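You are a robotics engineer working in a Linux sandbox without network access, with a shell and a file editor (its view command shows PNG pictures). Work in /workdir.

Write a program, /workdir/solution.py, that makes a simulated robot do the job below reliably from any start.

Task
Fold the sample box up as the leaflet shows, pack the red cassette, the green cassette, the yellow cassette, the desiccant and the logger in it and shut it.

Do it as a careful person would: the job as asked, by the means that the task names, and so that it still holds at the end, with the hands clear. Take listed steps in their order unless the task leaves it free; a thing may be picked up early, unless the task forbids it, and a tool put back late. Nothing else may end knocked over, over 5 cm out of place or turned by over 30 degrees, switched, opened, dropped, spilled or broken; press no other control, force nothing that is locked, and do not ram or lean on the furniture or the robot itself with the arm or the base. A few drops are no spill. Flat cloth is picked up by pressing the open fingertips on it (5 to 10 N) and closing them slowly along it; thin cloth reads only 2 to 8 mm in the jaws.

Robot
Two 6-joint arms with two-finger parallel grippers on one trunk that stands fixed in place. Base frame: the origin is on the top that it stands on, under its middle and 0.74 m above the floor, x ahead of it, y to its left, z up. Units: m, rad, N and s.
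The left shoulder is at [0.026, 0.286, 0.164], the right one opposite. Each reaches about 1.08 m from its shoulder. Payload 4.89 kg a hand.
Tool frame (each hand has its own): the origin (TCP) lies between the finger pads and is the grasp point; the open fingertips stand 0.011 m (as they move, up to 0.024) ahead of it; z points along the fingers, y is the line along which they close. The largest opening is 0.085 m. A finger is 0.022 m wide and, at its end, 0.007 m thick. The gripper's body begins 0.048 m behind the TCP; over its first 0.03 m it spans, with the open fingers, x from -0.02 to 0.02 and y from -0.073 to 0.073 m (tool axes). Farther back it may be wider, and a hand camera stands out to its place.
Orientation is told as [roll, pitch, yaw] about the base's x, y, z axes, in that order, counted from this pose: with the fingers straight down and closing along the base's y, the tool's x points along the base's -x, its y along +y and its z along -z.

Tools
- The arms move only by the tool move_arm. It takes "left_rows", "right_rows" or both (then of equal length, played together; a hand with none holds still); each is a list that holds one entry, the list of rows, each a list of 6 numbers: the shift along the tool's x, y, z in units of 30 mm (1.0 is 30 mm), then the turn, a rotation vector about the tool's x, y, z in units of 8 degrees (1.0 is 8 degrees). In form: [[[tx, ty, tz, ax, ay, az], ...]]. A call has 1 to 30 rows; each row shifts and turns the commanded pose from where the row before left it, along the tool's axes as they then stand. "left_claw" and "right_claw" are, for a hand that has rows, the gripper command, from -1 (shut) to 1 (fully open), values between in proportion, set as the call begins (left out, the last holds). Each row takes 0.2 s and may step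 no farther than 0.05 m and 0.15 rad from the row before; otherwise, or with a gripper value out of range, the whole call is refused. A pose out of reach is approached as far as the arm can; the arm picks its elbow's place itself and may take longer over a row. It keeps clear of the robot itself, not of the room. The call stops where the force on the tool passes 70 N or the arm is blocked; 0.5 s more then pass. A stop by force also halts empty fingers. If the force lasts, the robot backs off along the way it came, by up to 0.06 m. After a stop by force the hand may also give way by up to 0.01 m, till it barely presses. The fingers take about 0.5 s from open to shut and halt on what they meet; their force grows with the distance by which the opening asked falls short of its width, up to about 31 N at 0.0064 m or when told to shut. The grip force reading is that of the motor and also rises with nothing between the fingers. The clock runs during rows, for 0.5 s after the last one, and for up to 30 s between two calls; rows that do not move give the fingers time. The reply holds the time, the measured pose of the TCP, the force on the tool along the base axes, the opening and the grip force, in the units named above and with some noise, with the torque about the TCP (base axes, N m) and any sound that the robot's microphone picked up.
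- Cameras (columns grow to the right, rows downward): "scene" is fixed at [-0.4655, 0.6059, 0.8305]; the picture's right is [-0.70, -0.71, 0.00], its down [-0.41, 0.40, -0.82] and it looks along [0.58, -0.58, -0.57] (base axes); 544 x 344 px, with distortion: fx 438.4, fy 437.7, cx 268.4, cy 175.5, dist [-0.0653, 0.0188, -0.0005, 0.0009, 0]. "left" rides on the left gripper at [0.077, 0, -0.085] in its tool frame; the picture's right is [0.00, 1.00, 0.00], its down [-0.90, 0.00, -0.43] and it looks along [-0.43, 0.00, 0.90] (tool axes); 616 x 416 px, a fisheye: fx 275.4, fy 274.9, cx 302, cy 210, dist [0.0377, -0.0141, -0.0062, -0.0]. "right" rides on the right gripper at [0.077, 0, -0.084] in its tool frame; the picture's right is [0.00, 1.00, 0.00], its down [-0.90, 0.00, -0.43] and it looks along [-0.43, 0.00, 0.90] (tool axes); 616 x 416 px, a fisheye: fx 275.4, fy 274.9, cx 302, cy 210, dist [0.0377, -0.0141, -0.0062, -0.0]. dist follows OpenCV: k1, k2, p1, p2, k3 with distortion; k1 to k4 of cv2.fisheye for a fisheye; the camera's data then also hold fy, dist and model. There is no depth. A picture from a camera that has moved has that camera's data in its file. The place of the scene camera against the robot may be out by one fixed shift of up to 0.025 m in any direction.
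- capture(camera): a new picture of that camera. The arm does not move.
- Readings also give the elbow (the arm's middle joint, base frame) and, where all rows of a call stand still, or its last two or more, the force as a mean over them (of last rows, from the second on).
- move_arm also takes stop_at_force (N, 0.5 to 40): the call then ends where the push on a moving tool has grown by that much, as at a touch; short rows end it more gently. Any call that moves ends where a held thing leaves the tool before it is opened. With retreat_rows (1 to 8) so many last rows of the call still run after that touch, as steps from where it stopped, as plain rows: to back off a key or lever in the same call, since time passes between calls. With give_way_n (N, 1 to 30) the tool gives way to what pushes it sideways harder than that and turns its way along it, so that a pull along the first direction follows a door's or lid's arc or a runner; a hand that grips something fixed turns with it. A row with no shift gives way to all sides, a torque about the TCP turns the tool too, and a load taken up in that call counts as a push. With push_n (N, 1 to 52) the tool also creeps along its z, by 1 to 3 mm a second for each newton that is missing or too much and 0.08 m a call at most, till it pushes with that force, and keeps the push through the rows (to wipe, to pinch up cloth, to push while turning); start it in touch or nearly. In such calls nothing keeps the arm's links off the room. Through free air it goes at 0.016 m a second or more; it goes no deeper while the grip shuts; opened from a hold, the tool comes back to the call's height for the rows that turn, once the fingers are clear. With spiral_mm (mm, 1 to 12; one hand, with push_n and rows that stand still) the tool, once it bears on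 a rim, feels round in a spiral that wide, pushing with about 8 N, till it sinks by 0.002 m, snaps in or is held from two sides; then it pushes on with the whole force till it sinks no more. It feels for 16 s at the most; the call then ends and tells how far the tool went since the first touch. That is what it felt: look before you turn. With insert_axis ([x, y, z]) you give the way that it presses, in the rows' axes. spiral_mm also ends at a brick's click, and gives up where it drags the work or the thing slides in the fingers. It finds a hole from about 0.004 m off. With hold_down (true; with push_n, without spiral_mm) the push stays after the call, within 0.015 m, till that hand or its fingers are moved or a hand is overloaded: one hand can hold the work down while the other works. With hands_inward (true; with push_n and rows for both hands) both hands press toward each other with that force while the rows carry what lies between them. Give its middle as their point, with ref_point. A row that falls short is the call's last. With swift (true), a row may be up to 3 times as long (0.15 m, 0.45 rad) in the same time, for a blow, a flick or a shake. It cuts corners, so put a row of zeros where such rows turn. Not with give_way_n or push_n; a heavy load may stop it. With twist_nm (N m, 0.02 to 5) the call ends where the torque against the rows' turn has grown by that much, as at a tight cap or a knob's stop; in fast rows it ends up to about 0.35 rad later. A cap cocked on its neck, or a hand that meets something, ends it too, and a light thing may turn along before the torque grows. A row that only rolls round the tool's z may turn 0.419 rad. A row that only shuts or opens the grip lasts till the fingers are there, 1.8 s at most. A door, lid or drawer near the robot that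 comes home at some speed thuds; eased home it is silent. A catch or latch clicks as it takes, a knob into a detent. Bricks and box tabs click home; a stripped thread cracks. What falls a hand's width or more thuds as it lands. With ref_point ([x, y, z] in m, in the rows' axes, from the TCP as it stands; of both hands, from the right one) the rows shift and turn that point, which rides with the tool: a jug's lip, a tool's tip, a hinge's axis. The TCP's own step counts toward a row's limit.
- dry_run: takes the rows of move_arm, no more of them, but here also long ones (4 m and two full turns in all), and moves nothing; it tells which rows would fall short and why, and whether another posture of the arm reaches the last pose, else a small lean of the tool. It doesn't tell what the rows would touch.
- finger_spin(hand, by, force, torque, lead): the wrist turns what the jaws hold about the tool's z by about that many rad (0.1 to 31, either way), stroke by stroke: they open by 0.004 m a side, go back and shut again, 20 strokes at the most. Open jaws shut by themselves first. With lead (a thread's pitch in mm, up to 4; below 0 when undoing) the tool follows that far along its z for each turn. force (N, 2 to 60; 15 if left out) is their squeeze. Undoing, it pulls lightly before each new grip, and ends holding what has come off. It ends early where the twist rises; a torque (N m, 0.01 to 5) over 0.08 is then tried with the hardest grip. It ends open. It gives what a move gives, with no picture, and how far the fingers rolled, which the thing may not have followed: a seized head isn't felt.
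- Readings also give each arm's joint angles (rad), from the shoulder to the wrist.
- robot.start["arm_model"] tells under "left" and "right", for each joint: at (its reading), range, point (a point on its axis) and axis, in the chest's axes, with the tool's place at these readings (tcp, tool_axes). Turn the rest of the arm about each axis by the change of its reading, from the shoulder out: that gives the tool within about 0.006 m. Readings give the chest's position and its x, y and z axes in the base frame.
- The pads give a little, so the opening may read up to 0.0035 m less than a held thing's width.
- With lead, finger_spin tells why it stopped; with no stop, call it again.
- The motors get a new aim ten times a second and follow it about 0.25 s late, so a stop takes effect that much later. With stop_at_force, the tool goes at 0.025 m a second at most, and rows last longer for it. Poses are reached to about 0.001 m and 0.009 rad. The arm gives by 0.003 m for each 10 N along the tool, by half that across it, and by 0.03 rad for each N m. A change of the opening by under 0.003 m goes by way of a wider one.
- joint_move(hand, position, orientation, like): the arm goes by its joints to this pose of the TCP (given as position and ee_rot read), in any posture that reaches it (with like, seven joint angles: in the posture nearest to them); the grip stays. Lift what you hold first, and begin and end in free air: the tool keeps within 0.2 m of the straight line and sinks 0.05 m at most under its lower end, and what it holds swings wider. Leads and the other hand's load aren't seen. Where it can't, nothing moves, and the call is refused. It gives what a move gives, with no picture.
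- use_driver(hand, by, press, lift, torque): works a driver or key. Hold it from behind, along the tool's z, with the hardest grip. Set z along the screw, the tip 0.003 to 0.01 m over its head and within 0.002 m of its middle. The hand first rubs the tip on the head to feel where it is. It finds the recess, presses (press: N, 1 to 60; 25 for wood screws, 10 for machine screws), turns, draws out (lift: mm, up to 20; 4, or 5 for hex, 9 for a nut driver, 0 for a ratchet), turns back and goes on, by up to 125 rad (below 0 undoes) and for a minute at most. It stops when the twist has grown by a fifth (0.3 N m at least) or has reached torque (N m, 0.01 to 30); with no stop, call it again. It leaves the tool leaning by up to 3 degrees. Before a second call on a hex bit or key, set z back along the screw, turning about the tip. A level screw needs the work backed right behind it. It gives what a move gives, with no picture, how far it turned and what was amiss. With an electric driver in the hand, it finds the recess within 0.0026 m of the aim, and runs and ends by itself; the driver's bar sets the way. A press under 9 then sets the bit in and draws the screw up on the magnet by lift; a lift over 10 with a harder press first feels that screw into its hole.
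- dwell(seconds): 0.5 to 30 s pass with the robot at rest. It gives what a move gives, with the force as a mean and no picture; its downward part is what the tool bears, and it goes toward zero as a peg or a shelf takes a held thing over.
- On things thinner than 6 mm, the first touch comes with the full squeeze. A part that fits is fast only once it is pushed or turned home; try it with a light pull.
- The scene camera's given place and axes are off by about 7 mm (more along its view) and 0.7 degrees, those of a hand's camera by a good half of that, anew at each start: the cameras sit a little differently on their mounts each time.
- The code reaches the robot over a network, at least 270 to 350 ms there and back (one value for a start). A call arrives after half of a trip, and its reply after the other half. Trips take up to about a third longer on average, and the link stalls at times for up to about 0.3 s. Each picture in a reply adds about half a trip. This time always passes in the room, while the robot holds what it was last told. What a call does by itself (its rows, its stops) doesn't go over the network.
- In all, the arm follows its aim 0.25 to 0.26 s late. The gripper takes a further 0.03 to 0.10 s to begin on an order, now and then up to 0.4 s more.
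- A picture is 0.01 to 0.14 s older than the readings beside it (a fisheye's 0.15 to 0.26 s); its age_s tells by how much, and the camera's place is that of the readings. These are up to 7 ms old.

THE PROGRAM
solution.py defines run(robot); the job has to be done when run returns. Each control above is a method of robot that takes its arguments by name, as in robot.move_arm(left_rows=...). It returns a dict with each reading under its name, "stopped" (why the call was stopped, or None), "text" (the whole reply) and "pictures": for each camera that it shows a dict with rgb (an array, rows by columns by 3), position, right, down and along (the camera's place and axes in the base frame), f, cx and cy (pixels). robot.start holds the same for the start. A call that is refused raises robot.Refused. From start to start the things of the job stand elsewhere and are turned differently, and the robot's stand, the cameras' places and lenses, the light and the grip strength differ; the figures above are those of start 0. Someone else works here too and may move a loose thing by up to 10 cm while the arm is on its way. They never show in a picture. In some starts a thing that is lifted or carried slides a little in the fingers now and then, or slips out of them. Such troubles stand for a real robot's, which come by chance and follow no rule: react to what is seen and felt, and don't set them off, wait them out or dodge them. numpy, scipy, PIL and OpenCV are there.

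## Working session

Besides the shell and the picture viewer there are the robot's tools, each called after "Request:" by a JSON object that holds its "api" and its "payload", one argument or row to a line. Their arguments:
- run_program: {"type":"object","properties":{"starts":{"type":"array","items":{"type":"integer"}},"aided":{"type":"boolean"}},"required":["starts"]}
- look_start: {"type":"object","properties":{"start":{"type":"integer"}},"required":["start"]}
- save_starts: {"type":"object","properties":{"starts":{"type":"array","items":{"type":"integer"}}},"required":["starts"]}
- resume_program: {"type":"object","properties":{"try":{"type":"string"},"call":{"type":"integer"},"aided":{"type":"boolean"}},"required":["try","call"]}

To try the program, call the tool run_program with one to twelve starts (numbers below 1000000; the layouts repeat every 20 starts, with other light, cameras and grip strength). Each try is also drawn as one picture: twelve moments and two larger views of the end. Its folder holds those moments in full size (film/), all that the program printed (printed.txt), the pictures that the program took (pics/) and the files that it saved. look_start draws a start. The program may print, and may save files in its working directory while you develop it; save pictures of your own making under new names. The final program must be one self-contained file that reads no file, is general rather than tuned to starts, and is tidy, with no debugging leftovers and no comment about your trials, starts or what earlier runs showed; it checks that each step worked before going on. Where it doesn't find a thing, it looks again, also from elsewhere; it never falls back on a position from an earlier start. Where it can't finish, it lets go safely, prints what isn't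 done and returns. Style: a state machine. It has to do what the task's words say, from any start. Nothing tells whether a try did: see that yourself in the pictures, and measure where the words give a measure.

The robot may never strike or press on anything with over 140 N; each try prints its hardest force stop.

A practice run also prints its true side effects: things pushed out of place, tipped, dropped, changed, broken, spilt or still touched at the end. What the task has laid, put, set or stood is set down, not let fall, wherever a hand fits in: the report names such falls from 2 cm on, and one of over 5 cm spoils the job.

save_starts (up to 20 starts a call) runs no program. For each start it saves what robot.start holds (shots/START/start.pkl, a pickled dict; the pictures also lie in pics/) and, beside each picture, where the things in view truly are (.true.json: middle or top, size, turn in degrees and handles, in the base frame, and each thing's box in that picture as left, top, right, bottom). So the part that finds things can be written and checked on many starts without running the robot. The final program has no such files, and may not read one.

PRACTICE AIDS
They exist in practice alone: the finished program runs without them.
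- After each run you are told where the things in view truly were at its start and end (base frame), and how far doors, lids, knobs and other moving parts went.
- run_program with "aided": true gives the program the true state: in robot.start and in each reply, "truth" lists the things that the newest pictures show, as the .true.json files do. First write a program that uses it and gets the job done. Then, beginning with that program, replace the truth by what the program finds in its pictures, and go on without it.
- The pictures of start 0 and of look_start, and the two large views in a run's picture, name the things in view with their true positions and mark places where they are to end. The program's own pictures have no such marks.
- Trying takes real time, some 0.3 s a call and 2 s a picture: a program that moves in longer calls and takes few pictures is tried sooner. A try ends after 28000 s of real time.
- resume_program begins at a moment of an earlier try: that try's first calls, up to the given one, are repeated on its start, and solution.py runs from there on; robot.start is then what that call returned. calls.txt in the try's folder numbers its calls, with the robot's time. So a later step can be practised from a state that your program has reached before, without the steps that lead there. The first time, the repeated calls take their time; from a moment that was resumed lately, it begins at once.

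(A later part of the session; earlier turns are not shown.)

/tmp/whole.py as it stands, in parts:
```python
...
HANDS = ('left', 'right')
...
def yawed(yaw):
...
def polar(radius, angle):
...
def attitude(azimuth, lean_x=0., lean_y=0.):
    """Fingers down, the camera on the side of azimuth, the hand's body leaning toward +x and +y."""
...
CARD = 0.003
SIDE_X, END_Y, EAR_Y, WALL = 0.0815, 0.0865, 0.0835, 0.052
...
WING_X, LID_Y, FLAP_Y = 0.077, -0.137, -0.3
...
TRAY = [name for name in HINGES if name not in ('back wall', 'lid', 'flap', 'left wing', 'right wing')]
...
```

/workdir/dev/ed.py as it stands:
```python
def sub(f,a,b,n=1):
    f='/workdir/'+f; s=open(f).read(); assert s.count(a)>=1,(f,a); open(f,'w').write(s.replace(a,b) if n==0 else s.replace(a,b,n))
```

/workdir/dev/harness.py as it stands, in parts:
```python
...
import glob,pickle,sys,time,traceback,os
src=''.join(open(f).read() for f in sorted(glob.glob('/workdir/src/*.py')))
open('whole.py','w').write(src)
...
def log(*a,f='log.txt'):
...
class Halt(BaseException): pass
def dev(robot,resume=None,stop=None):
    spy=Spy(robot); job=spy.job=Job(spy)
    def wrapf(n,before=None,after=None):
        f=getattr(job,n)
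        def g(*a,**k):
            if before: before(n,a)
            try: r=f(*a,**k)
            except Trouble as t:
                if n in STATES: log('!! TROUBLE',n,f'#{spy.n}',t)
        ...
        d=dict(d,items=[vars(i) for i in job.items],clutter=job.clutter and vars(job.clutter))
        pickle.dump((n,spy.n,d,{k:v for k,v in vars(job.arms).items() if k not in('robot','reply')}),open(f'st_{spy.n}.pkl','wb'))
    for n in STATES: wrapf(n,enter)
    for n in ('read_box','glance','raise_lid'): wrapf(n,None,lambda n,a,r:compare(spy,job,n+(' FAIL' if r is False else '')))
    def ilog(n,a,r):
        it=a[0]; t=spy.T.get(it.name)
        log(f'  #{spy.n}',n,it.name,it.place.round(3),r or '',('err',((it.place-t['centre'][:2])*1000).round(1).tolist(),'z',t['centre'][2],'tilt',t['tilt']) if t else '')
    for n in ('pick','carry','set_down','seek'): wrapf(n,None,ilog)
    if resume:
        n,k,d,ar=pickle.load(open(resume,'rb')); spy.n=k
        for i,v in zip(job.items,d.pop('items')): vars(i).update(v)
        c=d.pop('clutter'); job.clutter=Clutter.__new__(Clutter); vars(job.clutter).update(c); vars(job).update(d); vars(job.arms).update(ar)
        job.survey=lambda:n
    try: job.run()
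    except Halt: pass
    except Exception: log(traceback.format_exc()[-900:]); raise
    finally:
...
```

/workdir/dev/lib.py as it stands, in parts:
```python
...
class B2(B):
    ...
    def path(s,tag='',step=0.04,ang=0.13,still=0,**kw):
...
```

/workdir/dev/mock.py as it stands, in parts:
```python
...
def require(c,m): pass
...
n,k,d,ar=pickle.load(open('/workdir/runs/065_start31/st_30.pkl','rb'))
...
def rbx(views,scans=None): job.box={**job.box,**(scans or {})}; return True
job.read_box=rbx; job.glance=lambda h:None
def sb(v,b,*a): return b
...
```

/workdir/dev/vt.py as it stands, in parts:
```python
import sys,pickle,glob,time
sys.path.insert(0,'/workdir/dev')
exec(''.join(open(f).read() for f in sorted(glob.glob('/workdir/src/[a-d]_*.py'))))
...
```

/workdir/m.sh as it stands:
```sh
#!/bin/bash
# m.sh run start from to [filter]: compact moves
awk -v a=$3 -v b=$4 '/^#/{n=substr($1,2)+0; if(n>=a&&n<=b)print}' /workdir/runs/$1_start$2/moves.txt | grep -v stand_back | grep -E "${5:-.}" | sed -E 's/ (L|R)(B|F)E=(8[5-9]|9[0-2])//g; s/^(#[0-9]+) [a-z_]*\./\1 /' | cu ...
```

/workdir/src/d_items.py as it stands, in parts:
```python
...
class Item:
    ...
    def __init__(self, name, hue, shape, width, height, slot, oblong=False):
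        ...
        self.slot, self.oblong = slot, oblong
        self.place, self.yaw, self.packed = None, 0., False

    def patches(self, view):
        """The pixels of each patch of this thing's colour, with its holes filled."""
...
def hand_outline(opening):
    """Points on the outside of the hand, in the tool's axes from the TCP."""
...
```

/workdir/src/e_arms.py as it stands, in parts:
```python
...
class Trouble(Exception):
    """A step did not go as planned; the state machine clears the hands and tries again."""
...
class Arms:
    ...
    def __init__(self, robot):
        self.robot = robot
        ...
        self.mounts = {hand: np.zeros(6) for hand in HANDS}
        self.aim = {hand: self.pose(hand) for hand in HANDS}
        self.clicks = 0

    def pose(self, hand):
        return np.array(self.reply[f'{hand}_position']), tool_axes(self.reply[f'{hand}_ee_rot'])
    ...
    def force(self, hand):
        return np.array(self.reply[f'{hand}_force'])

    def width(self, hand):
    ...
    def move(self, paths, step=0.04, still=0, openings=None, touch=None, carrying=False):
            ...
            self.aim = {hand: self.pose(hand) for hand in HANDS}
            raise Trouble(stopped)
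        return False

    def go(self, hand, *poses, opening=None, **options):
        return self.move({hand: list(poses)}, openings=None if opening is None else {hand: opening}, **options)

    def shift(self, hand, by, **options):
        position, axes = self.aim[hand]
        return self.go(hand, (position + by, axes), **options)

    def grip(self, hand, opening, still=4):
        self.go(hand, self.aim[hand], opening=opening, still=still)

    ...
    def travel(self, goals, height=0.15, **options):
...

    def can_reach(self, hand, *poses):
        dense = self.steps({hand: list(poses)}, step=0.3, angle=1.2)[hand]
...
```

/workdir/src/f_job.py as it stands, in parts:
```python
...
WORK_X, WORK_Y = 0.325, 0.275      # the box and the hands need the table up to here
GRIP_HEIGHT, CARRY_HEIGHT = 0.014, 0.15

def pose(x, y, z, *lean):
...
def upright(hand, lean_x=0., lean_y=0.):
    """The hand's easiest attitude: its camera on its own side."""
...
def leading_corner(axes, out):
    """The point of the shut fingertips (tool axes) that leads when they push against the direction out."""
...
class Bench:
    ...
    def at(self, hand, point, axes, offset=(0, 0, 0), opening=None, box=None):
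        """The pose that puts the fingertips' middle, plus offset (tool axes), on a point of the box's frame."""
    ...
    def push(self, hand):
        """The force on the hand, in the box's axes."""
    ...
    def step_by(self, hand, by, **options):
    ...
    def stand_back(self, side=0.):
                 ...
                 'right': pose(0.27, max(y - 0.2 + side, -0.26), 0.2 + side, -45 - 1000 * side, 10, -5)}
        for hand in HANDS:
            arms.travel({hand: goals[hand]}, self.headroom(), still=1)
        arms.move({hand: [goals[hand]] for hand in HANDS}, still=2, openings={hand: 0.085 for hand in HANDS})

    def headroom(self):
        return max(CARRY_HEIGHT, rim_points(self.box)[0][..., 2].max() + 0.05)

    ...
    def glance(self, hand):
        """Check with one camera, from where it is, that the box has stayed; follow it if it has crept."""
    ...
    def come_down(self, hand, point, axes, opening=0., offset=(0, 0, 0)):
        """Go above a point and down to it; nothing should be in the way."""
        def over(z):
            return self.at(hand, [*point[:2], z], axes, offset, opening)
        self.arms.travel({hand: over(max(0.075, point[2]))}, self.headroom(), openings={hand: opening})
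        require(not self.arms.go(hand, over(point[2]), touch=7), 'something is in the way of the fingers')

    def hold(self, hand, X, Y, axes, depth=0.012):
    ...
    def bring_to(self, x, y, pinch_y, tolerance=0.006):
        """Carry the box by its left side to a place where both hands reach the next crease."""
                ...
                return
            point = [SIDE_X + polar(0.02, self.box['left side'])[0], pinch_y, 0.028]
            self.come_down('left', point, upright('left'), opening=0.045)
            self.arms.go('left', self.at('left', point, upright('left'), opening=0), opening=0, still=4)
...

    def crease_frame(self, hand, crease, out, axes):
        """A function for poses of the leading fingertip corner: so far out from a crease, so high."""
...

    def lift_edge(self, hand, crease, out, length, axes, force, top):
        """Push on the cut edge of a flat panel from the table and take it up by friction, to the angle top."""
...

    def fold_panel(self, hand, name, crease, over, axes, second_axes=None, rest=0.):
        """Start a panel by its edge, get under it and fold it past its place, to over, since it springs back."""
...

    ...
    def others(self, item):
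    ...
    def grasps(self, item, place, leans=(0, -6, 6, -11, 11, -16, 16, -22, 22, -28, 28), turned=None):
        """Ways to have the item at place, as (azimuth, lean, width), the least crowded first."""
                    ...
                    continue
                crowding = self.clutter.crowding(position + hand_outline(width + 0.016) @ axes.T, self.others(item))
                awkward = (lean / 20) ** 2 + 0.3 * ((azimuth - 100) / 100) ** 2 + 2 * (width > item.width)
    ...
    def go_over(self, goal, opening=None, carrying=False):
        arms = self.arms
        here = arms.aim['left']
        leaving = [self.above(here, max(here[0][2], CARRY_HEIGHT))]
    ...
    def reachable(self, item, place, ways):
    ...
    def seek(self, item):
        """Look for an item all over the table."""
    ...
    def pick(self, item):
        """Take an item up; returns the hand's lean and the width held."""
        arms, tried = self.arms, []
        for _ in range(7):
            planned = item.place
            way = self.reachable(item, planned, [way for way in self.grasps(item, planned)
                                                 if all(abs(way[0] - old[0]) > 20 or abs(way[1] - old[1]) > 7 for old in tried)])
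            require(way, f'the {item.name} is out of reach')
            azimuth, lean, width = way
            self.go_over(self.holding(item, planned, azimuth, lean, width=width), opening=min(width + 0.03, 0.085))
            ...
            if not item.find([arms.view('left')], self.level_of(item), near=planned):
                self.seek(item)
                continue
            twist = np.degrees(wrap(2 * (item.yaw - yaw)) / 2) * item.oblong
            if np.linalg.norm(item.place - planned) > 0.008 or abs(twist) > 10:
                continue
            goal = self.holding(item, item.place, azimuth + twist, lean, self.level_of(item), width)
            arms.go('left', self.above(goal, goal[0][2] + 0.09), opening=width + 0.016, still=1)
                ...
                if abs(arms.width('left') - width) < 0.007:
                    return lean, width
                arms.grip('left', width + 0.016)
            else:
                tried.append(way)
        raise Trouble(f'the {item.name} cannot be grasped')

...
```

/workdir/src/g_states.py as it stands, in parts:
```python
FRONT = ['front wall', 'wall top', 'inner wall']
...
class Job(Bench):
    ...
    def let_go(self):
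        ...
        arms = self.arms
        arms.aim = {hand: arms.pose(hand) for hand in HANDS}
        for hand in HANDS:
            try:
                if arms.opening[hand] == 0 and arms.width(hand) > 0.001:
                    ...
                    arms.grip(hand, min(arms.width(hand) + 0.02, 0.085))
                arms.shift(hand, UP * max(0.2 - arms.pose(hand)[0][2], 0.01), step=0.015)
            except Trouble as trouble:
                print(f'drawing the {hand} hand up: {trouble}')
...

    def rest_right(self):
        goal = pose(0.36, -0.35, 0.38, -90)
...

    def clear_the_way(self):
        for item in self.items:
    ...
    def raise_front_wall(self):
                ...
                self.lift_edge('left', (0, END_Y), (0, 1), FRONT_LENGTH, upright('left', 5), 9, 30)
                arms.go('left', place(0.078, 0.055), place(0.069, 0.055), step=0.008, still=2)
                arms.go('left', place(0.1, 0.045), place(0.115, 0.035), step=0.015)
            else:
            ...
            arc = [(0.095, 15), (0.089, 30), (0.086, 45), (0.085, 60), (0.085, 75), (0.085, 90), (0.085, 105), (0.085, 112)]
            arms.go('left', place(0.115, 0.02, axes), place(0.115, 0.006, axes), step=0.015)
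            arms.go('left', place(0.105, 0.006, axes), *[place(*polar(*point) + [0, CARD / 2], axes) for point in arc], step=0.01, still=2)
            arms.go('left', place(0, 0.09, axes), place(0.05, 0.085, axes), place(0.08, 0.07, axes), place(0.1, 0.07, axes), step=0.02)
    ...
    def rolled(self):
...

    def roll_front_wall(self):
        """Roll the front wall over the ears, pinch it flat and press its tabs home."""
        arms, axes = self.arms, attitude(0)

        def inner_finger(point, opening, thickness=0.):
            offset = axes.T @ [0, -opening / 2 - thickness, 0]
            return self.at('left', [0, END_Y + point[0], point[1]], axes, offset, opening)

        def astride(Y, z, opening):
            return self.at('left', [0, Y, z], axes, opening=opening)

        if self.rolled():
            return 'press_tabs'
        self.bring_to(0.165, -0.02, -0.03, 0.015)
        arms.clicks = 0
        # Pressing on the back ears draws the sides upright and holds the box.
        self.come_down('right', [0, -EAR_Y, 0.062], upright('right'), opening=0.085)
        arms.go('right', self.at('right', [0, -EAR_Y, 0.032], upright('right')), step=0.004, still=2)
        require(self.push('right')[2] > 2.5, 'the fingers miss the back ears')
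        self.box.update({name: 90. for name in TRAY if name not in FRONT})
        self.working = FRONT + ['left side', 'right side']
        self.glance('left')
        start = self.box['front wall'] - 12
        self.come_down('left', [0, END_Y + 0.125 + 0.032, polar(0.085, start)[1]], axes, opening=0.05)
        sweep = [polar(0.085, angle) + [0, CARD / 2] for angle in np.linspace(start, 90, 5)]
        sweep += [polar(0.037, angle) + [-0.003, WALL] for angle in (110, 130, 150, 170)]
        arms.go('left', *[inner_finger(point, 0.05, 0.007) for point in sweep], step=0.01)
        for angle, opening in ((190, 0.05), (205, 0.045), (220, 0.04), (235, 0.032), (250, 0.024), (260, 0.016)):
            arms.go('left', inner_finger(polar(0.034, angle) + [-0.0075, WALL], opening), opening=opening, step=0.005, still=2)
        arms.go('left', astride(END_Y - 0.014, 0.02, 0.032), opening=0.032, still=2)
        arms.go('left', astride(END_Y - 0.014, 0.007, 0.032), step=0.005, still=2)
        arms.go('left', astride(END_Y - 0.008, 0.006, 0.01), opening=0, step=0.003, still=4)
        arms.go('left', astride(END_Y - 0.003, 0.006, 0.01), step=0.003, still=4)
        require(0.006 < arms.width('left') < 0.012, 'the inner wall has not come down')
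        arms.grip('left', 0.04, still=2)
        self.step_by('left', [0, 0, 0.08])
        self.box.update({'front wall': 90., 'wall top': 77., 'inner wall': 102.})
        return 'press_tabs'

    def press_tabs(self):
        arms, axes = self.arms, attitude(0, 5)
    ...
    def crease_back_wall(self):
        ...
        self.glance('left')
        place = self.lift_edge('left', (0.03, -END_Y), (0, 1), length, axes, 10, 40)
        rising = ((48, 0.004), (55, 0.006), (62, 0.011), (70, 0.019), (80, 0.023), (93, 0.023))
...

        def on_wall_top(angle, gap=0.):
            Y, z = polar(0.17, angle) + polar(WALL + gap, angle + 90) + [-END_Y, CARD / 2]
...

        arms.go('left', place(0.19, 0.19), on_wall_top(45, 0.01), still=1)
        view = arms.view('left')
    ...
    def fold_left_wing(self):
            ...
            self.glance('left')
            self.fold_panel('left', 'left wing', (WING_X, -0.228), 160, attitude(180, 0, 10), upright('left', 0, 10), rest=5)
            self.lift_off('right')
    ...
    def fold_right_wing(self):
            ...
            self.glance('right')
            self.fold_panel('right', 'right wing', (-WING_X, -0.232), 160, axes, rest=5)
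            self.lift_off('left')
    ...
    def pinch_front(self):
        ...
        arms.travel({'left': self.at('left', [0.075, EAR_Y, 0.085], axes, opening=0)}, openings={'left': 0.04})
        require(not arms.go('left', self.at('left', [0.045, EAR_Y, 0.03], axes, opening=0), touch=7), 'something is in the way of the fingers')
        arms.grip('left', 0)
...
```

```bash
cd /workdir; cp -r src /tmp/src_067; cat > /tmp/e1.py <<'E'
import sys; sys.path.insert(0,'/workdir/dev')
from ed import sub
A,F,G,D='src/e_arms.py','src/f_job.py','src/g_states.py','src/d_items.py'
sub(A,"""        return np.array(self.reply[f'{hand}_force'])""","""        return np.array(self.reply.get(f'{hand}_mean force', self.reply[f'{hand}_force']))""")
sub(A,"""            self.aim = {hand: self.pose(hand) for hand in HANDS}
            raise Trouble(stopped)
        return False
""","""            raise Trouble(stopped)
        for hand in paths if still >= 2 else []:
            self.mend_aim(hand)
        return False

    def mend_aim(self, hand):
        \"\"\"Rows are relative, and a stop can shift the pose that they count from; a free hand at rest shows that.\"\"\"
        (position, axes), (aimed, aimed_axes) = self.pose(hand), self.aim[hand]
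        astray = np.linalg.norm(position - aimed) > 0.0018 or Rotation.from_matrix(axes.T @ aimed_axes).magnitude() > 0.025
        if astray and np.linalg.norm(self.force(hand)) < 2.5:
            self.aim[hand] = position, axes
""")
sub(A,"""    def can_reach(""","""    def wrist_outline(self, hand, position, axes):
        \"\"\"The foremost and lowest points of the wrist's joints, which stand out sideways from the arm's plane.\"\"\"
        wrist = position - 0.242 * axes[:, 2]
        out = wrist[:2] - self.bases[hand]
        sideways = yawed(np.arctan2(out[1], out[0]) + np.arcsin(min(0.134 / np.linalg.norm(out), 1)))[:, 1]
        onward = np.cross(axes[:, 2], sideways)
        onward /= np.linalg.norm(onward)
        joints = [wrist + 0.025 * onward, wrist - 0.1 * onward + 0.152 * sideways]
        return np.array([joint + 0.055 * np.array(way) for joint in joints for way in ((1, 0, 0), (0, 0, -1))])

    def can_reach(""")
sub(G,"""        arms.aim = {hand: arms.pose(hand) for hand in HANDS}
        for hand in HANDS:
            try:""","""        for hand in HANDS:
            try:""")
sub(G,"""0.01), step=0.015)
            except""","""0.01), step=0.015, still=2)
            except""")
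sub(F,"""        for hand in HANDS:
            arms.travel({hand: goals[hand]}, self.headroom(), still=1)""","""        crowded = np.linalg.norm((goals['left'][0] - arms.aim['right'][0])[:2]) < 0.14
        for hand in HANDS[::-1] if crowded else HANDS:
            arms.travel({hand: goals[hand]}, self.headroom(), still=1)""")
sub(F,"""self.headroom(), openings={hand: opening})
        require(not self.arms.go(hand, over(point[2]), touch=7), 'something is in the way of the fingers')
""","""self.headroom(), openings={hand: opening}, still=2)
        self.feel_to(hand, over(point[2]))

    def feel_to(self, hand, goal):
        touched = self.arms.go(hand, goal, touch=7)
        require(not touched or np.linalg.norm(self.arms.pose(hand)[0] - goal[0]) < 0.004, 'something is in the way of the fingers')
""")
sub(G,"""        require(not arms.go('left', self.at('left', [0.045, EAR_Y, 0.03], axes, opening=0), touch=7), 'something is in the way of the fingers')""","""        self.feel_to('left', self.at('left', [0.045, EAR_Y, 0.03], axes, opening=0))""")
sub(F,"""                return
            point = [SIDE_X""","""                return
            if y < self.box['y'] - 0.04:
                self.rest_right()
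            point = [SIDE_X""")
s=open('/workdir/'+G).read()
i=s.index("    def rest_right"); j=s.index("    def clear_the_way")
rr=s[i:j]; open('/workdir/'+G,'w').write(s[:i]+s[j:])
sub(F,"    def headroom(self):",rr+"    def headroom(self):")
s=open('/workdir/'+F).read()
i=s.index("    def lift_edge"); j=s.index("    def fold_panel")
s=s[:i]+'''    def lift_edge(self, hand, crease, out, length, axes, force, top, height=0.):
        """Push on the far end of a panel that lies flat and take it up by friction, to the angle top.

        Returns a function for the poses on that arc.
        """
        arms, place = self.arms, self.crease_frame(hand, crease, out, axes)
        level = height or -0.002      # a cut edge is thin, so the fingertips go along the table

        def on_arc(angle, gap=0.):
            return place(*polar(reach + gap, angle) + polar(height, angle + 90))

        for _ in range(6):
            start = np.array(crease) + np.array(out) * (length + 0.007)
            self.come_down(hand, [*start, height + 0.007], axes, offset=leading_corner(axes, [*out, 0]))
            arms.go(hand, place(length + 0.007, level), step=0.002, still=3)
            if not height and self.push(hand)[2] < 2.5:
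                level -= 0.0015
            reach = length - force / STIFFNESS
            for _ in range(4):
                arms.go(hand, place(reach, level), step=0.003, still=2)
                felt = self.push(hand)[:2] @ out
                if felt > force - 2:
                    break
                reach -= (force - felt) / STIFFNESS
            require(felt > force / 2, 'the fingers do not meet the edge')
            arms.go(hand, *map(on_arc, range(0, top + 1, 5)), step=0.01, still=3)
            if self.push(hand)[:2] @ out > force / 5:
                return on_arc
        raise Trouble('the edge slips off the fingers')

'''+s[j:]
open('/workdir/'+F,'w').write(s)
sub(F,"GRIP_HEIGHT, CARRY_HEIGHT = 0.014, 0.15","CARRY_HEIGHT = 0.15\nSTIFFNESS = 3500.                  # N/m, of the hand pushing sideways on the card")
# wrist + tried
sub(F,"""                crowding = self.clutter.crowding(position + hand_outline(width + 0.016) @ axes.T, self.others(item))""","""                outline = np.vstack([position + hand_outline(width + 0.016) @ axes.T, self.arms.wrist_outline('left', position, axes)])
                crowding = self.clutter.crowding(outline, self.others(item))""")
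sub(F,"""        arms, tried = self.arms, []
""","""        arms = self.arms
""")
sub(F,"""            way = self.reachable(item, planned, [way for way in self.grasps(item, planned)
                                                 if all(abs(way[0] - old[0]) > 20 or abs(way[1] - old[1]) > 7 for old in tried)])
            require(way, f'the {item.name} is out of reach')
""","""            ways = sorted(self.grasps(item, planned), key=lambda new: sum(abs(new[0] - old[0]) < 20 and abs(new[1] - old[1]) < 7 for old in item.tried))
            way = self.reachable(item, planned, ways)
            require(way, f'the {item.name} is out of reach')
            item.tried.append(way)
""")
sub(F,"""                self.seek(item)
                continue
            twist""","""                item.tried.clear()
                self.seek(item)
                continue
            twist""")
sub(F,"""abs(twist) > 10:
                continue""","""abs(twist) > 10:
                item.tried.pop()
                continue""")
sub(F,"""                    return lean, width
                arms.grip('left', width + 0.016)
            else:
                tried.append(way)
""","""                    item.tried.clear()
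                    return lean, width
                arms.grip('left', width + 0.016)
""")
sub(D,"""        self.place, self.yaw, self.packed = None, 0., False
""","""        self.place, self.yaw, self.packed = None, 0., False
        self.tried = []      # the grasps that have failed where it now stands
""")
# front wall
sub(G,"""place(0.078, 0.055), place(0.069, 0.055), step=0.008, still=2)
                arms.go('left', place(0.1, 0.045), place(0.115, 0.035), step=0.015)""","""place(0.078, 0.049), place(0.069, 0.045), step=0.008, still=2)
                arms.go('left', place(0.1, 0.04), place(0.115, 0.035), step=0.015)""")
sub(G,"place(0.115, 0.006, axes), step=0.015)\n            arms.go('left', place(0.105, 0.006, axes), *","place(0.115, 0.001, axes), step=0.015, still=1)\n            arms.go('left', place(0.102, 0.001, axes), *")
# roll
s=open('/workdir/'+G).read()
i=s.index("    def roll_front_wall"); j=s.index("    def press_tabs")
s=s[:i]+'''    def roll_front_wall(self):
        """Roll the front wall over the ears and pinch it flat."""
        arms = self.arms

        def finger(point, across, opening, lean=0.):
            """Puts the place that lies so far inward across the fingertips on a point (out from the crease, up)."""
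            return self.at('left', [0, END_Y + point[0], point[1]], attitude(0, 0, lean), (0, across, 0), opening)

        if self.rolled():
            return 'press_tabs'
        self.bring_to(0.165, -0.02, -0.03, 0.015)
        arms.clicks = 0
        # Pressing on the back ears draws the sides upright and holds the box.
        self.come_down('right', [0, -EAR_Y, 0.062], upright('right'), opening=0.085)
        arms.go('right', self.at('right', [0, -EAR_Y, 0.032], upright('right')), step=0.004, still=2)
        require(self.push('right')[2] > 2.5, 'the fingers miss the back ears')
        self.box.update({name: 90. for name in TRAY if name not in FRONT})
        self.working = FRONT + ['left side', 'right side']
        self.glance('left')
        if self.box['wall top'] + self.box['inner wall'] < 62:
            start = self.box['front wall'] - 12
            self.come_down('left', [0, END_Y + 0.157, polar(0.085, start)[1]], attitude(0), opening=0.05)
            sweep = [polar(0.085, angle) + [0, CARD / 2] for angle in np.linspace(start, 90, 5)]
            sweep += [polar(0.037, angle) + [-0.003, WALL] for angle in (110, 130, 150, 170)]
            arms.go('left', *[finger(point, 0.032, 0.05) for point in sweep], step=0.01)
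            arms.go('left', finger(polar(0.034, 190) + [-0.0075, WALL], 0.025, 0.05), step=0.005, still=2)
        else:
            # The wall is hooked over already: the outer finger stands it up while the inner one reaches over it.
            self.come_down('left', [0, END_Y + 0.062, 0.022], attitude(0, 0, 25), 0.085, (0, -0.0425, 0))
            arms.go('left', finger((0.03, 0.025), -0.0425, 0.085, 25), finger((0.003, 0.04), -0.0425, 0.085, 25), step=0.008, still=1)
            for opening in (0.073, 0.061, 0.05):
                arms.go('left', finger((0.003, 0.04), -opening / 2, opening, 25), opening=opening, step=0.005)
        for angle, opening in ((205, 0.045), (220, 0.04), (235, 0.032), (250, 0.024), (260, 0.016)):
            arms.go('left', finger(polar(0.034, angle) + [-0.0075, WALL], opening / 2, opening), opening=opening, step=0.005, still=2)
        self.pinch_roll(finger)
        self.box.update({'front wall': 90., 'wall top': 77., 'inner wall': 102.})
        return 'press_tabs'

    def pinch_roll(self, finger):
        """Squeeze the inner wall home low down, then stroke it down so that its tabs catch in their slots."""
        arms = self.arms
        arms.go('left', finger((-0.014, 0.02), 0, 0.032), opening=0.032, still=2)
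        arms.go('left', finger((-0.014, 0.007), 0, 0.032), step=0.005, still=2)
        for _ in range(5):
            arms.go('left', finger((-0.008, 0.006), 0, 0.01), opening=0, step=0.003, still=4)
            arms.go('left', finger((-0.003, 0.007), 0, 0.01), opening=0, step=0.003, still=4)
            if arms.width('left') < 0.012:
                break
        require(0.006 < arms.width('left') < 0.012, 'the inner wall has not come down')
        arms.grip('left', 0.0135)
        arms.go('left', finger((-0.003, 0.018), 0, 0.01), step=0.004)
        arms.grip('left', 0.005)
        arms.go('left', finger((-0.003, 0.006), 0, 0.01), step=0.003, touch=38)
        arms.grip('left', 0.0135)
        arms.grip('left', 0.04, still=2)
        self.step_by('left', [0, 0, 0.08])

'''+s[j:]
i=s.index("        place = self.lift_edge('left', (0.03, -END_Y)"); j=s.index("        def on_wall_top")
s=s[:i]+'''        on_arc = self.lift_edge('left', (0.03, -END_Y), (0, 1), length, axes, 10, 40, height=0.02)
        arms.go('left', *map(on_arc, range(45, 96, 5)), step=0.012, still=4)
        arms.go('left', *map(on_arc, range(90, 29, -5)), on_arc(26, 0.025), step=0.012)

'''+s[j:]
s=s.replace("arms.go('left', place(0.19, 0.19), on_wall_top(45, 0.01), still=1)","arms.go('left', on_arc(42, 0.08), on_wall_top(45, 0.01), still=1)")
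s=s.replace("(WING_X, -0.228), 160,","(WING_X, -0.228), 167,").replace("(-WING_X, -0.232), 160,","(-WING_X, -0.232), 167,")
open('/workdir/'+G,'w').write(s)
sub('dev/harness.py',"    if resume:\n","""    om=job.arms.mend_aim
    def mend(h):
        a=job.arms; e=(a.pose(h)[0]-a.aim[h][0])*1000; an=Rotation.from_matrix(a.pose(h)[1].T@a.aim[h][1]).magnitude(); o=a.aim[h]; om(h)
        log(spy.n,h[0],*e.round(1),f'{an:.3f}',f'F{np.linalg.norm(a.force(h)):.1f}','MENDED' if a.aim[h] is not o else '',f='aim.txt')
    job.arms.mend_aim=mend
    if hack: hack(job)
    if resume:
""")
sub('dev/harness.py',"resume=None,stop=None","resume=None,stop=None,hack=None")
E
python /tmp/e1.py && python dev/mock.py; grep -n GRIP_HEIGHT src/*.py
cat > solution.py <<'E'
import sys; sys.path.insert(0,'/workdir/dev')
def run(robot):
    import harness
    def hack(job):
        o=job.pinch_roll; n=[0]
        def p(f):
            n[0]+=1
            if n[0]==1: raise harness.Trouble('forced')
            o(f)
        job.pinch_roll=p
    harness.dev(robot,resume='/workdir/runs/065_start31/st_160.pkl',stop='fold_flap',hack=hack)
E
```

```text
clear_the_way 0 0; square_the_blank 14 30; fold_left_side 31 64; fold_left_side: the edge slips off the fingers
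let_go 82 196; fold_left_side 91 220; fold_left_side: the edge slips off the fingers
let_go 142 352; fold_left_side 151 376; fold_left_side: the edge slips off the fingers
let_go 202 508; fold_left_side 211 531; fold_left_side: the edge slips off the fingers
let_go 262 664; fold_left_side 271 687; fold_left_side: the edge slips off the fingers
let_go 322 820; Not done: fold left side and what follows it.
326 831.9999999999998
```

```bash
cd /workdir; python - <<'E'
import sys; sys.path.insert(0,'/workdir/dev')
from ed import sub
sub('dev/mock.py',"job.read_box=rbx;","""class P:
    def __getitem__(s,k): return s if isinstance(k,slice) else 20
    def __matmul__(s,o): return 20
job.push=lambda h:P()
job.read_box=rbx;""")
E
python dev/mock.py
```

```text
clear_the_way 0 0; square_the_blank 14 30; fold_left_side 31 64; check_folds 44 108; fold_right_side 49 117; check_folds 73 181; fold_back_ears 78 192; check_folds 100 250; fold_front_ears 105 259; check_folds 117 296; raise_front_wall 122 305; check_folds 136 347; roll_front_wall 141 356; press_tabs 164 411; crease_back_wall 174 430; fold_left_wing 204 509; check_folds 227 574; fold_right_wing 232 583; check_folds 246 627; fold_flap 251 639; check_folds 273 693; pack 278 702; pack 292 732; pack 307 766; pack 320 793; pack 333 820; pack 358 871; check_packing 358 871; shut 362 878; pinch_front 367 887; start_lid 370 894; raise_lid 380 923; tuck_flap 394 954; stand_clear 420 1013; The box is folded, packed and shut.
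421 1014.8000000000005
```

Request:
{"api": "resume_program", "payload": {
  "try": "065_start31",
  "call": 160,
  "aided": true
}}

```text
start 31: the program crashed; ended at 392 s after 0 calls; force stops 0; side effects: none; picture: runs/068_start31/film.png
truly, at the start (base frame, m): sample box middle [0.149, -0.244, 0.002], turned -163.0 degrees; red cassette middle [0.44, 0.359, 0.016], turned -123.0 degrees; sample box inside top [0.149, -0.246, 0.003], turned -163.0 degrees; green cassette middle [0.416, 0.028, 0.016], turned -44.0 degrees; yellow cassette middle [0.335, 0.054, 0.016], turned -41.0 degrees; desiccant middle [0.335, 0.224, 0.015], turned 68.0 degrees; logger middle [0.575, 0.084, 0.01], turned 126.0 degrees; salt pot middle [0.459, 0.115, 0.03], turned -79.0 degrees; leaflet middle [0.48, -0.339, 0.133], turned -89.0 degrees; weighing dish middle [0.579, 0.275, 0.012], turned -95.0 degrees; spare beaker middle [0.518, -0.005, 0.048], turned -93.0 degrees; sample box left back ear middle [0.283, -0.32, 0.002], turned to 0.0 degrees (shut 90.0, open 0.0); sample box left side middle [0.251, -0.213, 0.002], turned to 0.0 degrees (shut 90.0, open 0.0); sample box left lid wing middle [0.306, -0.428, 0.002], turned to 0.0 degrees (shut 90.0, open 0.0); sample box left front ear middle [0.218, -0.106, 0.002], turned to -0.0 degrees (shut 90.0, open 0.0)
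truly, at the end (base frame, m): sample box middle [0.171, -0.018, 0.002], turned -180.0 degrees; red cassette middle [0.44, 0.359, 0.016], turned -123.0 degrees; sample box inside top [0.171, -0.019, 0.003], turned -180.0 degrees; green cassette middle [0.416, 0.028, 0.016], turned -44.0 degrees; yellow cassette middle [0.335, 0.054, 0.016], turned -41.0 degrees; desiccant middle [0.335, 0.224, 0.015], turned 68.0 degrees; logger middle [0.575, 0.084, 0.01], turned 126.0 degrees; sample box left front ear middle [0.234, 0.067, 0.036], turned to 88.5 degrees (shut 90.0, open 0.0); sample box left side middle [0.262, -0.017, 0.025], turned to 67.8 degrees (shut 90.0, open 0.0); sample box left lid wing middle [0.268, -0.239, 0.002], turned to 0.1 degrees (shut 90.0, open 0.0); sample box left back ear middle [0.236, -0.102, 0.035], turned to 87.8 degrees (shut 90.0, open 0.0); sample box front wall middle [0.17, 0.094, 0.002], turned to 0.1 degrees (shut 90.0, open 0.0); sample box wall top middle [0.17, 0.123, 0.002], turned to 0.3 degrees (shut 90.0, open 0.0); sample box lid middle [0.172, -0.236, 0.002], turned to -0.4 degrees (shut 90.0, open 0.0); sample box inner wall middle [0.17, 0.151, 0.002], turned to -0.0 degrees (shut 90.0, open 0.0); sample box right front ear middle [0.106, 0.066, 0.036], turned to 89.0 degrees (shut 90.0, open 0.0)
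truly, parts that move: sample box left back ear turns from 90 (shut) to 0 (open) degrees: 0 at the start, 0 to 161.2 on the way, 87.8 at the end; sample box left side turns from 90 (shut) to 0 (open) degrees: 0 at the start, 0 to 128.9 on the way, 67.8 at the end; sample box left lid wing turns from 90 (shut) to 0 (open) degrees: 0 at the start, 0 to 0.1 on the way, 0.1 at the end; sample box left front ear turns from 90 (shut) to 0 (open) degrees: -0 at the start, -0 to 162.9 on the way, 88.5 at the end; sample box front wall turns from 90 (shut) to 0 (open) degrees: -0 at the start, -0 to 0.2 on the way, 0.1 at the end; sample box wall top turns from 90 (shut) to 0 (open) degrees: -0 at the start, -0 to 0.3 on the way, 0.3 at the end; sample box inner wall turns from 90 (shut) to 0 (open) degrees: 0 at the start, 0 to 0 on the way, -0 at the end; sample box right side turns from 90 (shut) to 0 (open) degrees: 0 at the start, 0 to 127.6 on the way, 66.5 at the end
Traceback (most recent call last):
  File "solution.py", line 11, in run
    harness.dev(robot,resume='/workdir/runs/065_start31/st_160.pkl',stop='fold_flap',hack=hack)
    ~~~~~~~~~~~^^^^^^^^^^^^^^^^^^^^^^^^^^^^^^^^^^^^^^^^^^^^^^^^^^^^^^^^^^^^^^^^^^^^^^^^^^^^^^^^
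  File "/workdir/dev/harness.py", line 90, in dev
    try: job.run()
         ~~~~~~~^^
  File "/workdir/runs/068_start31/whole.py", line 1072, in run
    state = getattr(self, state)()
  File "/workdir/dev/harness.py", line 59, in g
    if before: before(n,a)
               ~~~~~~^^^^^
  File "/workdir/dev/harness.py", line 72, in enter
    pickle.dump((n,spy.n,d,{k:v for k,v in vars(job.arms).items() if k not in('robot','reply')}),open(f'st_{spy.n}.pkl','wb'))
    ~~~~~~~~~~~^^^^^^^^^^^^^^^^^^^^^^^^^^^^^^^^^^^^^^^^^^^^^^^^^^^^^^^^^^^^^^^^^^^^^^^^^^^^^^^^^^^^^^^^^^^^^^^^^^^^^^^^^^^^^^^
AttributeError: Can't get local object 'dev.<locals>.mend'
```

```bash
cd /workdir; python - <<'E'
import sys; sys.path.insert(0,'/workdir/dev')
from ed import sub
sub('dev/harness.py',"if k not in('robot','reply')}","if k not in('robot','reply') and not callable(v)}")
E
```

```text
(no output)
```

Request:
{"api": "resume_program", "payload": {
  "try": "065_start31",
  "call": 160,
  "aided": true
}}

```text
start 31: the program ran to its end; ended at 632 s after 99 calls; force stops 0; side effects: none; picture: runs/069_start31/film.png
truly, at the start (base frame, m): sample box middle [0.149, -0.244, 0.002], turned -163.0 degrees; red cassette middle [0.44, 0.359, 0.016], turned -123.0 degrees; sample box inside top [0.149, -0.246, 0.003], turned -163.0 degrees; green cassette middle [0.416, 0.028, 0.016], turned -44.0 degrees; yellow cassette middle [0.335, 0.054, 0.016], turned -41.0 degrees; desiccant middle [0.335, 0.224, 0.015], turned 68.0 degrees; logger middle [0.575, 0.084, 0.01], turned 126.0 degrees; salt pot middle [0.459, 0.115, 0.03], turned -79.0 degrees; leaflet middle [0.48, -0.339, 0.133], turned -89.0 degrees; weighing dish middle [0.579, 0.275, 0.012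], turned -95.0 degrees; spare beaker middle [0.518, -0.005, 0.048], turned -93.0 degrees; sample box left back ear middle [0.283, -0.32, 0.002], turned to 0.0 degrees (shut 90.0, open 0.0); sample box left side middle [0.251, -0.213, 0.002], turned to 0.0 degrees (shut 90.0, open 0.0); sample box left lid wing middle [0.306, -0.428, 0.002], turned to 0.0 degrees (shut 90.0, open 0.0); sample box left front ear middle [0.218, -0.106, 0.002], turned to -0.0 degrees (shut 90.0, open 0.0)
truly, at the end (base frame, m): sample box middle [0.169, -0.02, 0.002], turned -180.0 degrees; red cassette middle [0.44, 0.359, 0.016], turned -123.0 degrees; sample box inside top [0.169, -0.021, 0.003], turned -180.0 degrees; green cassette middle [0.416, 0.028, 0.016], turned -44.0 degrees; yellow cassette middle [0.335, 0.054, 0.016], turned -41.0 degrees; desiccant middle [0.335, 0.224, 0.015], turned 68.0 degrees; logger middle [0.575, 0.084, 0.01], turned 126.0 degrees; sample box inner wall middle [0.168, 0.078, 0.063], turned to 33.3 degrees (shut 90.0, open 0.0); sample box wall top middle [0.168, 0.098, 0.043], turned to 55.9 degrees (shut 90.0, open 0.0); sample box left back ear middle [0.229, -0.105, 0.033], turned to 85.2 degrees (shut 90.0, open 0.0); sample box right back ear middle [0.108, -0.105, 0.033], turned to 86.1 degrees (shut 90.0, open 0.0); sample box right front ear middle [0.109, 0.064, 0.033], turned to 88.6 degrees (shut 90.0, open 0.0); sample box front wall middle [0.168, 0.083, 0.021], turned to 50.2 degrees (shut 90.0, open 0.0); sample box left front ear middle [0.228, 0.065, 0.033], turned to 88.5 degrees (shut 90.0, open 0.0); sample box back wall middle [0.169, -0.131, 0.002], turned to -0.0 degrees (shut 90.0, open 0.0); sample box left side middle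 [0.256, -0.019, 0.026], turned to 75.5 degrees (shut 90.0, open 0.0)
truly, parts that move: sample box left back ear turns from 90 (shut) to 0 (open) degrees: 0 at the start, 0 to 87.8 on the way, 85.2 at the end; sample box left side turns from 90 (shut) to 0 (open) degrees: 0 at the start, 0 to 92 on the way, 75.5 at the end; sample box left lid wing turns from 90 (shut) to 0 (open) degrees: 0 at the start, 0 to 0.7 on the way, 0.6 at the end; sample box left front ear turns from 90 (shut) to 0 (open) degrees: -0 at the start, -0 to 101 on the way, 88.5 at the end; sample box front wall turns from 90 (shut) to 0 (open) degrees: 0.1 at the start, -0 to 90.4 on the way, 50.2 at the end; sample box wall top turns from 90 (shut) to 0 (open) degrees: 0.3 at the start, 0.3 to 98 on the way, 55.9 at the end; sample box lid turns from 90 (shut) to 0 (open) degrees: -0.4 at the start, -0.4 to 20.7 on the way, 2.1 at the end; sample box inner wall turns from 90 (shut) to 0 (open) degrees: -0 at the start, -0 to 64.1 on the way, 33.3 at the end
roll_front_wall: forced
roll_front_wall: the box is not to be seen as it should be
roll_front_wall: a pose is out of reach
roll_front_wall: a pose is out of reach
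roll_front_wall: a pose is out of reach
Not done: roll front wall and what follows it.
```

```bash
cd /workdir; cat runs/069_start31/log.txt | cut -c1-220; ./m.sh 069 31 160 225 . 150; cat runs/069_start31/aim.txt | head -40
```

```text
== raise_front_wall #160 t=392 LBE=88 LFE=88 LS=68 RFE=89
  #164 glance (171,-17,0) err 0.6 -1.4 0.8 
  #180 read_box (171,-17,1) err 0.9 -0.6 -0.3 
== roll_front_wall #180 t=445 FW=43 IW=3 LBE=88 LFE=88 LS=68 RFE=89 WT=25
  #184 glance (171,-17,1) err -0.1 -1.9 -0.3 
  #191 roll_front_wall stopped in row 3 (left hand): the held thing left the tool
  #193 roll_front_wall stopped in row 4 (left hand): the held thing left the tool
!! TROUBLE roll_front_wall #195 forced
  #199 look.stand_back stopped in row 11 (left hand): the held thing left the tool
  #203 read_box FAIL (232,-74,20) err -61.1 55.1 -19.3 BIG FW=45/51 WT=26/56 IW=-0/33 RS=92/75
  #208 read_box FAIL (179,-130,38) err -8.1 111.1 -37.3 BIG IW=-0/33 LS=90/75 RS=92/74
  #215 read_box FAIL (179,-130,38) err -8.1 111.1 -37.3 BIG IW=-0/33 LS=90/75 RS=92/74
  #220 read_box (179,-130,38) err -0.8 -0.1 0.4  IW=44/33
== roll_front_wall #220 t=533 BW=-1 IW=33 LBE=87 LFE=88 LS=75 LID=2 RBE=89 RS=74
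  #221 bring_to.come_down left hand out of reach, approached as far as the arm can: row 9 (row 9: the arm would meet the other arm; short by 0.005 m and 0.017 rad)
!! TROUBLE roll_front_wall #221 a pose is out of reach
  #228 read_box (179,-130,38) err -0.5 0.7 0.3  WT=48/56
== roll_front_wall #228 t=553 BW=-1 IW=33 LBE=87 LFE=88 LS=75 LID=2 RBE=89 WT=56
  #238 read_box (169,-20,0) err 0.2 0.8 0.4  WT=49/56
  #242 glance (169,-20,0) err -0.7 0.8 0.7 
  #244 come_down.feel_to left hand out of reach, approached as far as the arm can: row 2 (row 2: the arm would meet the robot's body; short by 0.025 m and 0.0 rad)
!! TROUBLE roll_front_wall #244 a pose is out of reach
  #251 read_box (169,-20,0) err -0.1 -3.0 0.0 BIG LS=90/76
== roll_front_wall #251 t=609 FW=50 IW=33 LBE=87 LFE=88 LS=76 LID=2 RFE=89 WT=56
  #255 glance (169,-20,0) err -1.1 -3.3 0.6 BIG
  #257 come_down.feel_to left hand out of reach, approached as far as the arm can: row 2 (row 2: the arm would meet the robot's body; short by 0.017 m and 0.0 rad)
!! TROUBLE roll_front_wall #257 a pose is out of reach
END #259 FW=50 IW=33 LBE=85 LFE=88 LS=76 RBE=86 RFE=89 WT=56 cpu 14
#161 come_down r -1.1 -43.7 72.3 F 1 0 0 o0.3  | B(171,-18,0) LS=68 RS=66
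#162 feel_to r 0.4 -46.6 13.8 F 0 0 0 o0.3  | B(171,-18,0) LS=68 RS=66
#163 hold r -0.3 -47.0 4.5 F -6 -5 32 o0.3  | B(171,-17,0) LS=68 RS=66
#165 come_down l -8.5 207.2 75.5 F 1 0 0 o0.0  | B(171,-17,0) LS=68 RS=66
#166 feel_to l -9.1 206.9 7.7 F 0 0 0 o0.0  | B(172,-17,0) LS=68 RS=66
#167 lift_edge l -9.1 207.2 -0.0 F -2 0 5 o0.0  | B(172,-17,0) LS=68 RS=66
#168 lift_edge l -9.1 202.0 -0.1 F 1 17 10 o0.0  | B(172,-17,0) LS=68 RS=66
#169 lift_edge l -6.4 186.1 51.0 F 1 5 2 o0.0  | B(172,-18,1) FW=15 IW=14 LS=68 RS=66 WT=16
#170 raise_front_wall l -6.2 165.6 45.0 F 0 2 2 o0.0  | B(172,-18,1) FW=8 IW=12 LS=68 RS=66 WT=53
#171 raise_front_wall l -6.7 212.3 35.3 F 1 0 0 o0.0  | B(172,-18,1) FW=2 IW=2 LS=68 RS=66 WT=25
#172 raise_front_wall l -10.6 207.8 0.8 F -1 0 0 o0.0  | B(172,-18,1) FW=2 IW=2 LS=68 RS=66 WT=25
#173 raise_front_wall l -9.7 60.7 81.6 F 0 1 1 o0.0  | B(172,-17,1) FW=88 IW=9 LFE=101 RFE=102 RS=67 WT=43
#174 raise_front_wall l -10.5 192.6 70.0 F 0 1 0 o0.0  | B(172,-17,1) FW=43 IW=3 LS=68 RS=67 WT=25
#175 lift_off r -1.1 -47.4 13.4 F 0 0 0 o0.3  | B(171,-17,1) FW=43 IW=3 LS=68 RS=67 WT=25
#181 come_down r 0.1 -83.7 76.8 F 0 0 1 o85.3  | B(171,-17,1) IW=3 LS=68 RS=67 WT=25
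#182 feel_to r 1.1 -84.3 61.5 F 1 -1 -1 o85.3  | B(171,-17,1) IW=3 LS=68 RS=67
#183 roll_front_wall r 1.1 -84.6 34.3 F 0 0 8 o87.8  | B(171,-17,1) IW=3 LS=92 RS=90
#185 come_down l 0.9 240.8 74.9 F 0 0 0 o50.6  | B(171,-17,1) FW=43 IW=3 LS=92 RS=90 WT=25
#186 feel_to l 1.7 241.3 45.7 F 0 0 -1 o50.6  | B(171,-17,1) FW=43 IW=3 LS=92 RS=90 WT=25
#187 roll_front_wall l 0.7 77.1 58.8 F 1 1 4 o50.5  | B(171,-17,1) FW=90 IW=14 LS=92 WT=68
#188 roll_front_wall l 0.8 68.2 46.4 F -1 0 4 o51.5  | B(171,-17,1) FW=90 IW=25 LS=92 WT=73
#189 roll_front_wall l 0.6 68.9 37.3 F -1 1 4 o45.8  | B(171,-17,1) FW=90 IW=26 LS=92 WT=89
#190 roll_front_wall l 1.0 70.0 30.5 F -1 0 5 o41.3  | B(171,-17,1) FW=90 IW=31 LS=92 WT=98
#191 roll_front_wall l 1.0 72.0 25.3 F 0 -1 0 o32.8 stopped in row 3 (left hand): the held thing left the tool | B(171,-17,1) FW=90 IW=39 LS=91 WT=97
#192 roll_front_wall l 0.3 72.6 25.4 F 0 -3 2 o32.4  | B(172,-17,1) FW=89 IW=40 LS=91 WT=97
#193 roll_front_wall l 0.5 76.6 22.4 F -1 -1 3 o26.9 stopped in row 4 (left hand): the held thing left the tool | B(171,-17,1) FW=90 IW=52 LS=91 WT=97
#194 roll_front_wall l 0.6 76.6 21.4 F -1 1 5 o22.9  | B(171,-16,1) FW=90 IW=57 LS=91 WT=98
#195 roll_front_wall l 0.7 78.7 21.1 F 3 3 8 o20.6  | B(171,-17,1) FW=89 IW=64 LS=90 WT=96
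#196 let_go l -0.3 48.5 173.3 F -1 0 -6 o21.8  | B(171,14,1,t34) BW=5 FW=88 IW=54 LID=21 WT=96
#197 let_go r -1.1 -103.2 186.9 F 0 -1 0 o85.1  | B(172,0,1,t24) FW=89 IW=61 LS=90 RS=90 WT=96
#209 let_go l 230.4 85.7 230.4 F 0 0 0 o85.2  | B(179,-130,38) BW=-1 IW=33 LS=75 LID=2 RS=74
#210 let_go r 41.0 -91.5 239.7 F 0 0 1 o85.1  | B(179,-130,38) BW=-1 IW=33 LS=75 LID=2 RS=74
#221 come_down l 89.8 -26.8 129.4 F 0 1 0 o45.4 left hand out of reach, approached as far as the arm can: row 9 (row 9: the arm would meet the other a
#222 let_go l 90.0 -27.9 179.4 F -1 0 0 o45.4  | B(179,-130,38) BW=-1 FW=50 IW=33 LS=75 WT=56
#223 let_go r 40.6 -91.8 239.4 F 0 0 0 o85.1  | B(179,-130,38) BW=-1 FW=50 IW=33 LS=75 WT=56
161 r -1.4 1.7 -2.6 0.008 F0.7 MENDED
163 r -0.4 -0.7 11.5 0.009 F32.7 
165 l 0.8 -0.2 -0.2 0.005 F0.6 
167 l 1.2 -0.2 1.3 0.005 F5.5 
168 l 1.0 3.8 1.2 0.011 F20.0 
169 l 0.4 0.6 -0.6 0.002 F5.7 
170 l 0.6 -0.6 -0.7 0.002 F3.3 
173 l 1.5 0.4 0.3 0.004 F1.8 
178 l 0.7 -0.5 -1.2 0.003 F0.2 
178 r 1.1 -0.2 0.3 0.004 F0.4 
181 r -0.3 0.4 1.8 0.007 F0.8 MENDED
183 r 0.7 -0.5 2.3 0.006 F8.0 
185 l -0.3 -0.8 -0.2 0.004 F0.4 
188 l 0.4 -0.3 0.0 0.009 F4.0 
189 l 0.3 0.2 -0.5 0.005 F3.5 
190 l 0.8 -0.9 0.2 0.007 F5.8 
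192 l 1.0 -0.8 1.2 0.007 F3.6 
194 l 0.3 0.1 1.4 0.004 F5.5 
195 l 0.5 -0.4 2.4 0.004 F9.0 
196 l -0.0 0.1 -0.1 0.009 F5.2 
197 r -0.2 -2.1 4.0 0.005 F0.4 MENDED
201 l 0.2 0.2 0.5 0.004 F0.3 
201 r 0.0 0.9 1.2 0.008 F3.7 
206 l 0.1 0.1 0.7 0.002 F0.2 
206 r -0.8 0.8 -0.3 0.003 F0.2 
209 l -0.3 0.2 1.1 0.002 F0.5 
210 r -0.5 1.1 0.5 0.003 F0.3 
213 l 0.9 -0.2 0.9 0.007 F0.3 
213 r -0.3 0.1 1.2 0.005 F0.2 
218 l 0.4 -0.7 0.1 0.006 F0.1 
218 r -0.8 0.8 0.7 0.003 F0.1 
222 l 0.8 -0.7 1.3 0.004 F0.3 
223 r -0.6 0.6 0.2 0.003 F0.4 
226 l 0.3 1.0 1.2 0.005 F0.2 
226 r -0.5 -0.1 -0.2 0.005 F0.3 
229 l 0.3 1.7 2.9 0.004 F0.4 MENDED
231 l 1.3 -1.6 0.5 0.004 F0.1 MENDED
233 l -1.0 0.4 0.3 0.009 F0.1 
236 l -0.6 0.6 -1.3 0.005 F0.3 
236 r -0.1 -1.1 0.0 0.005 F0.1 
```

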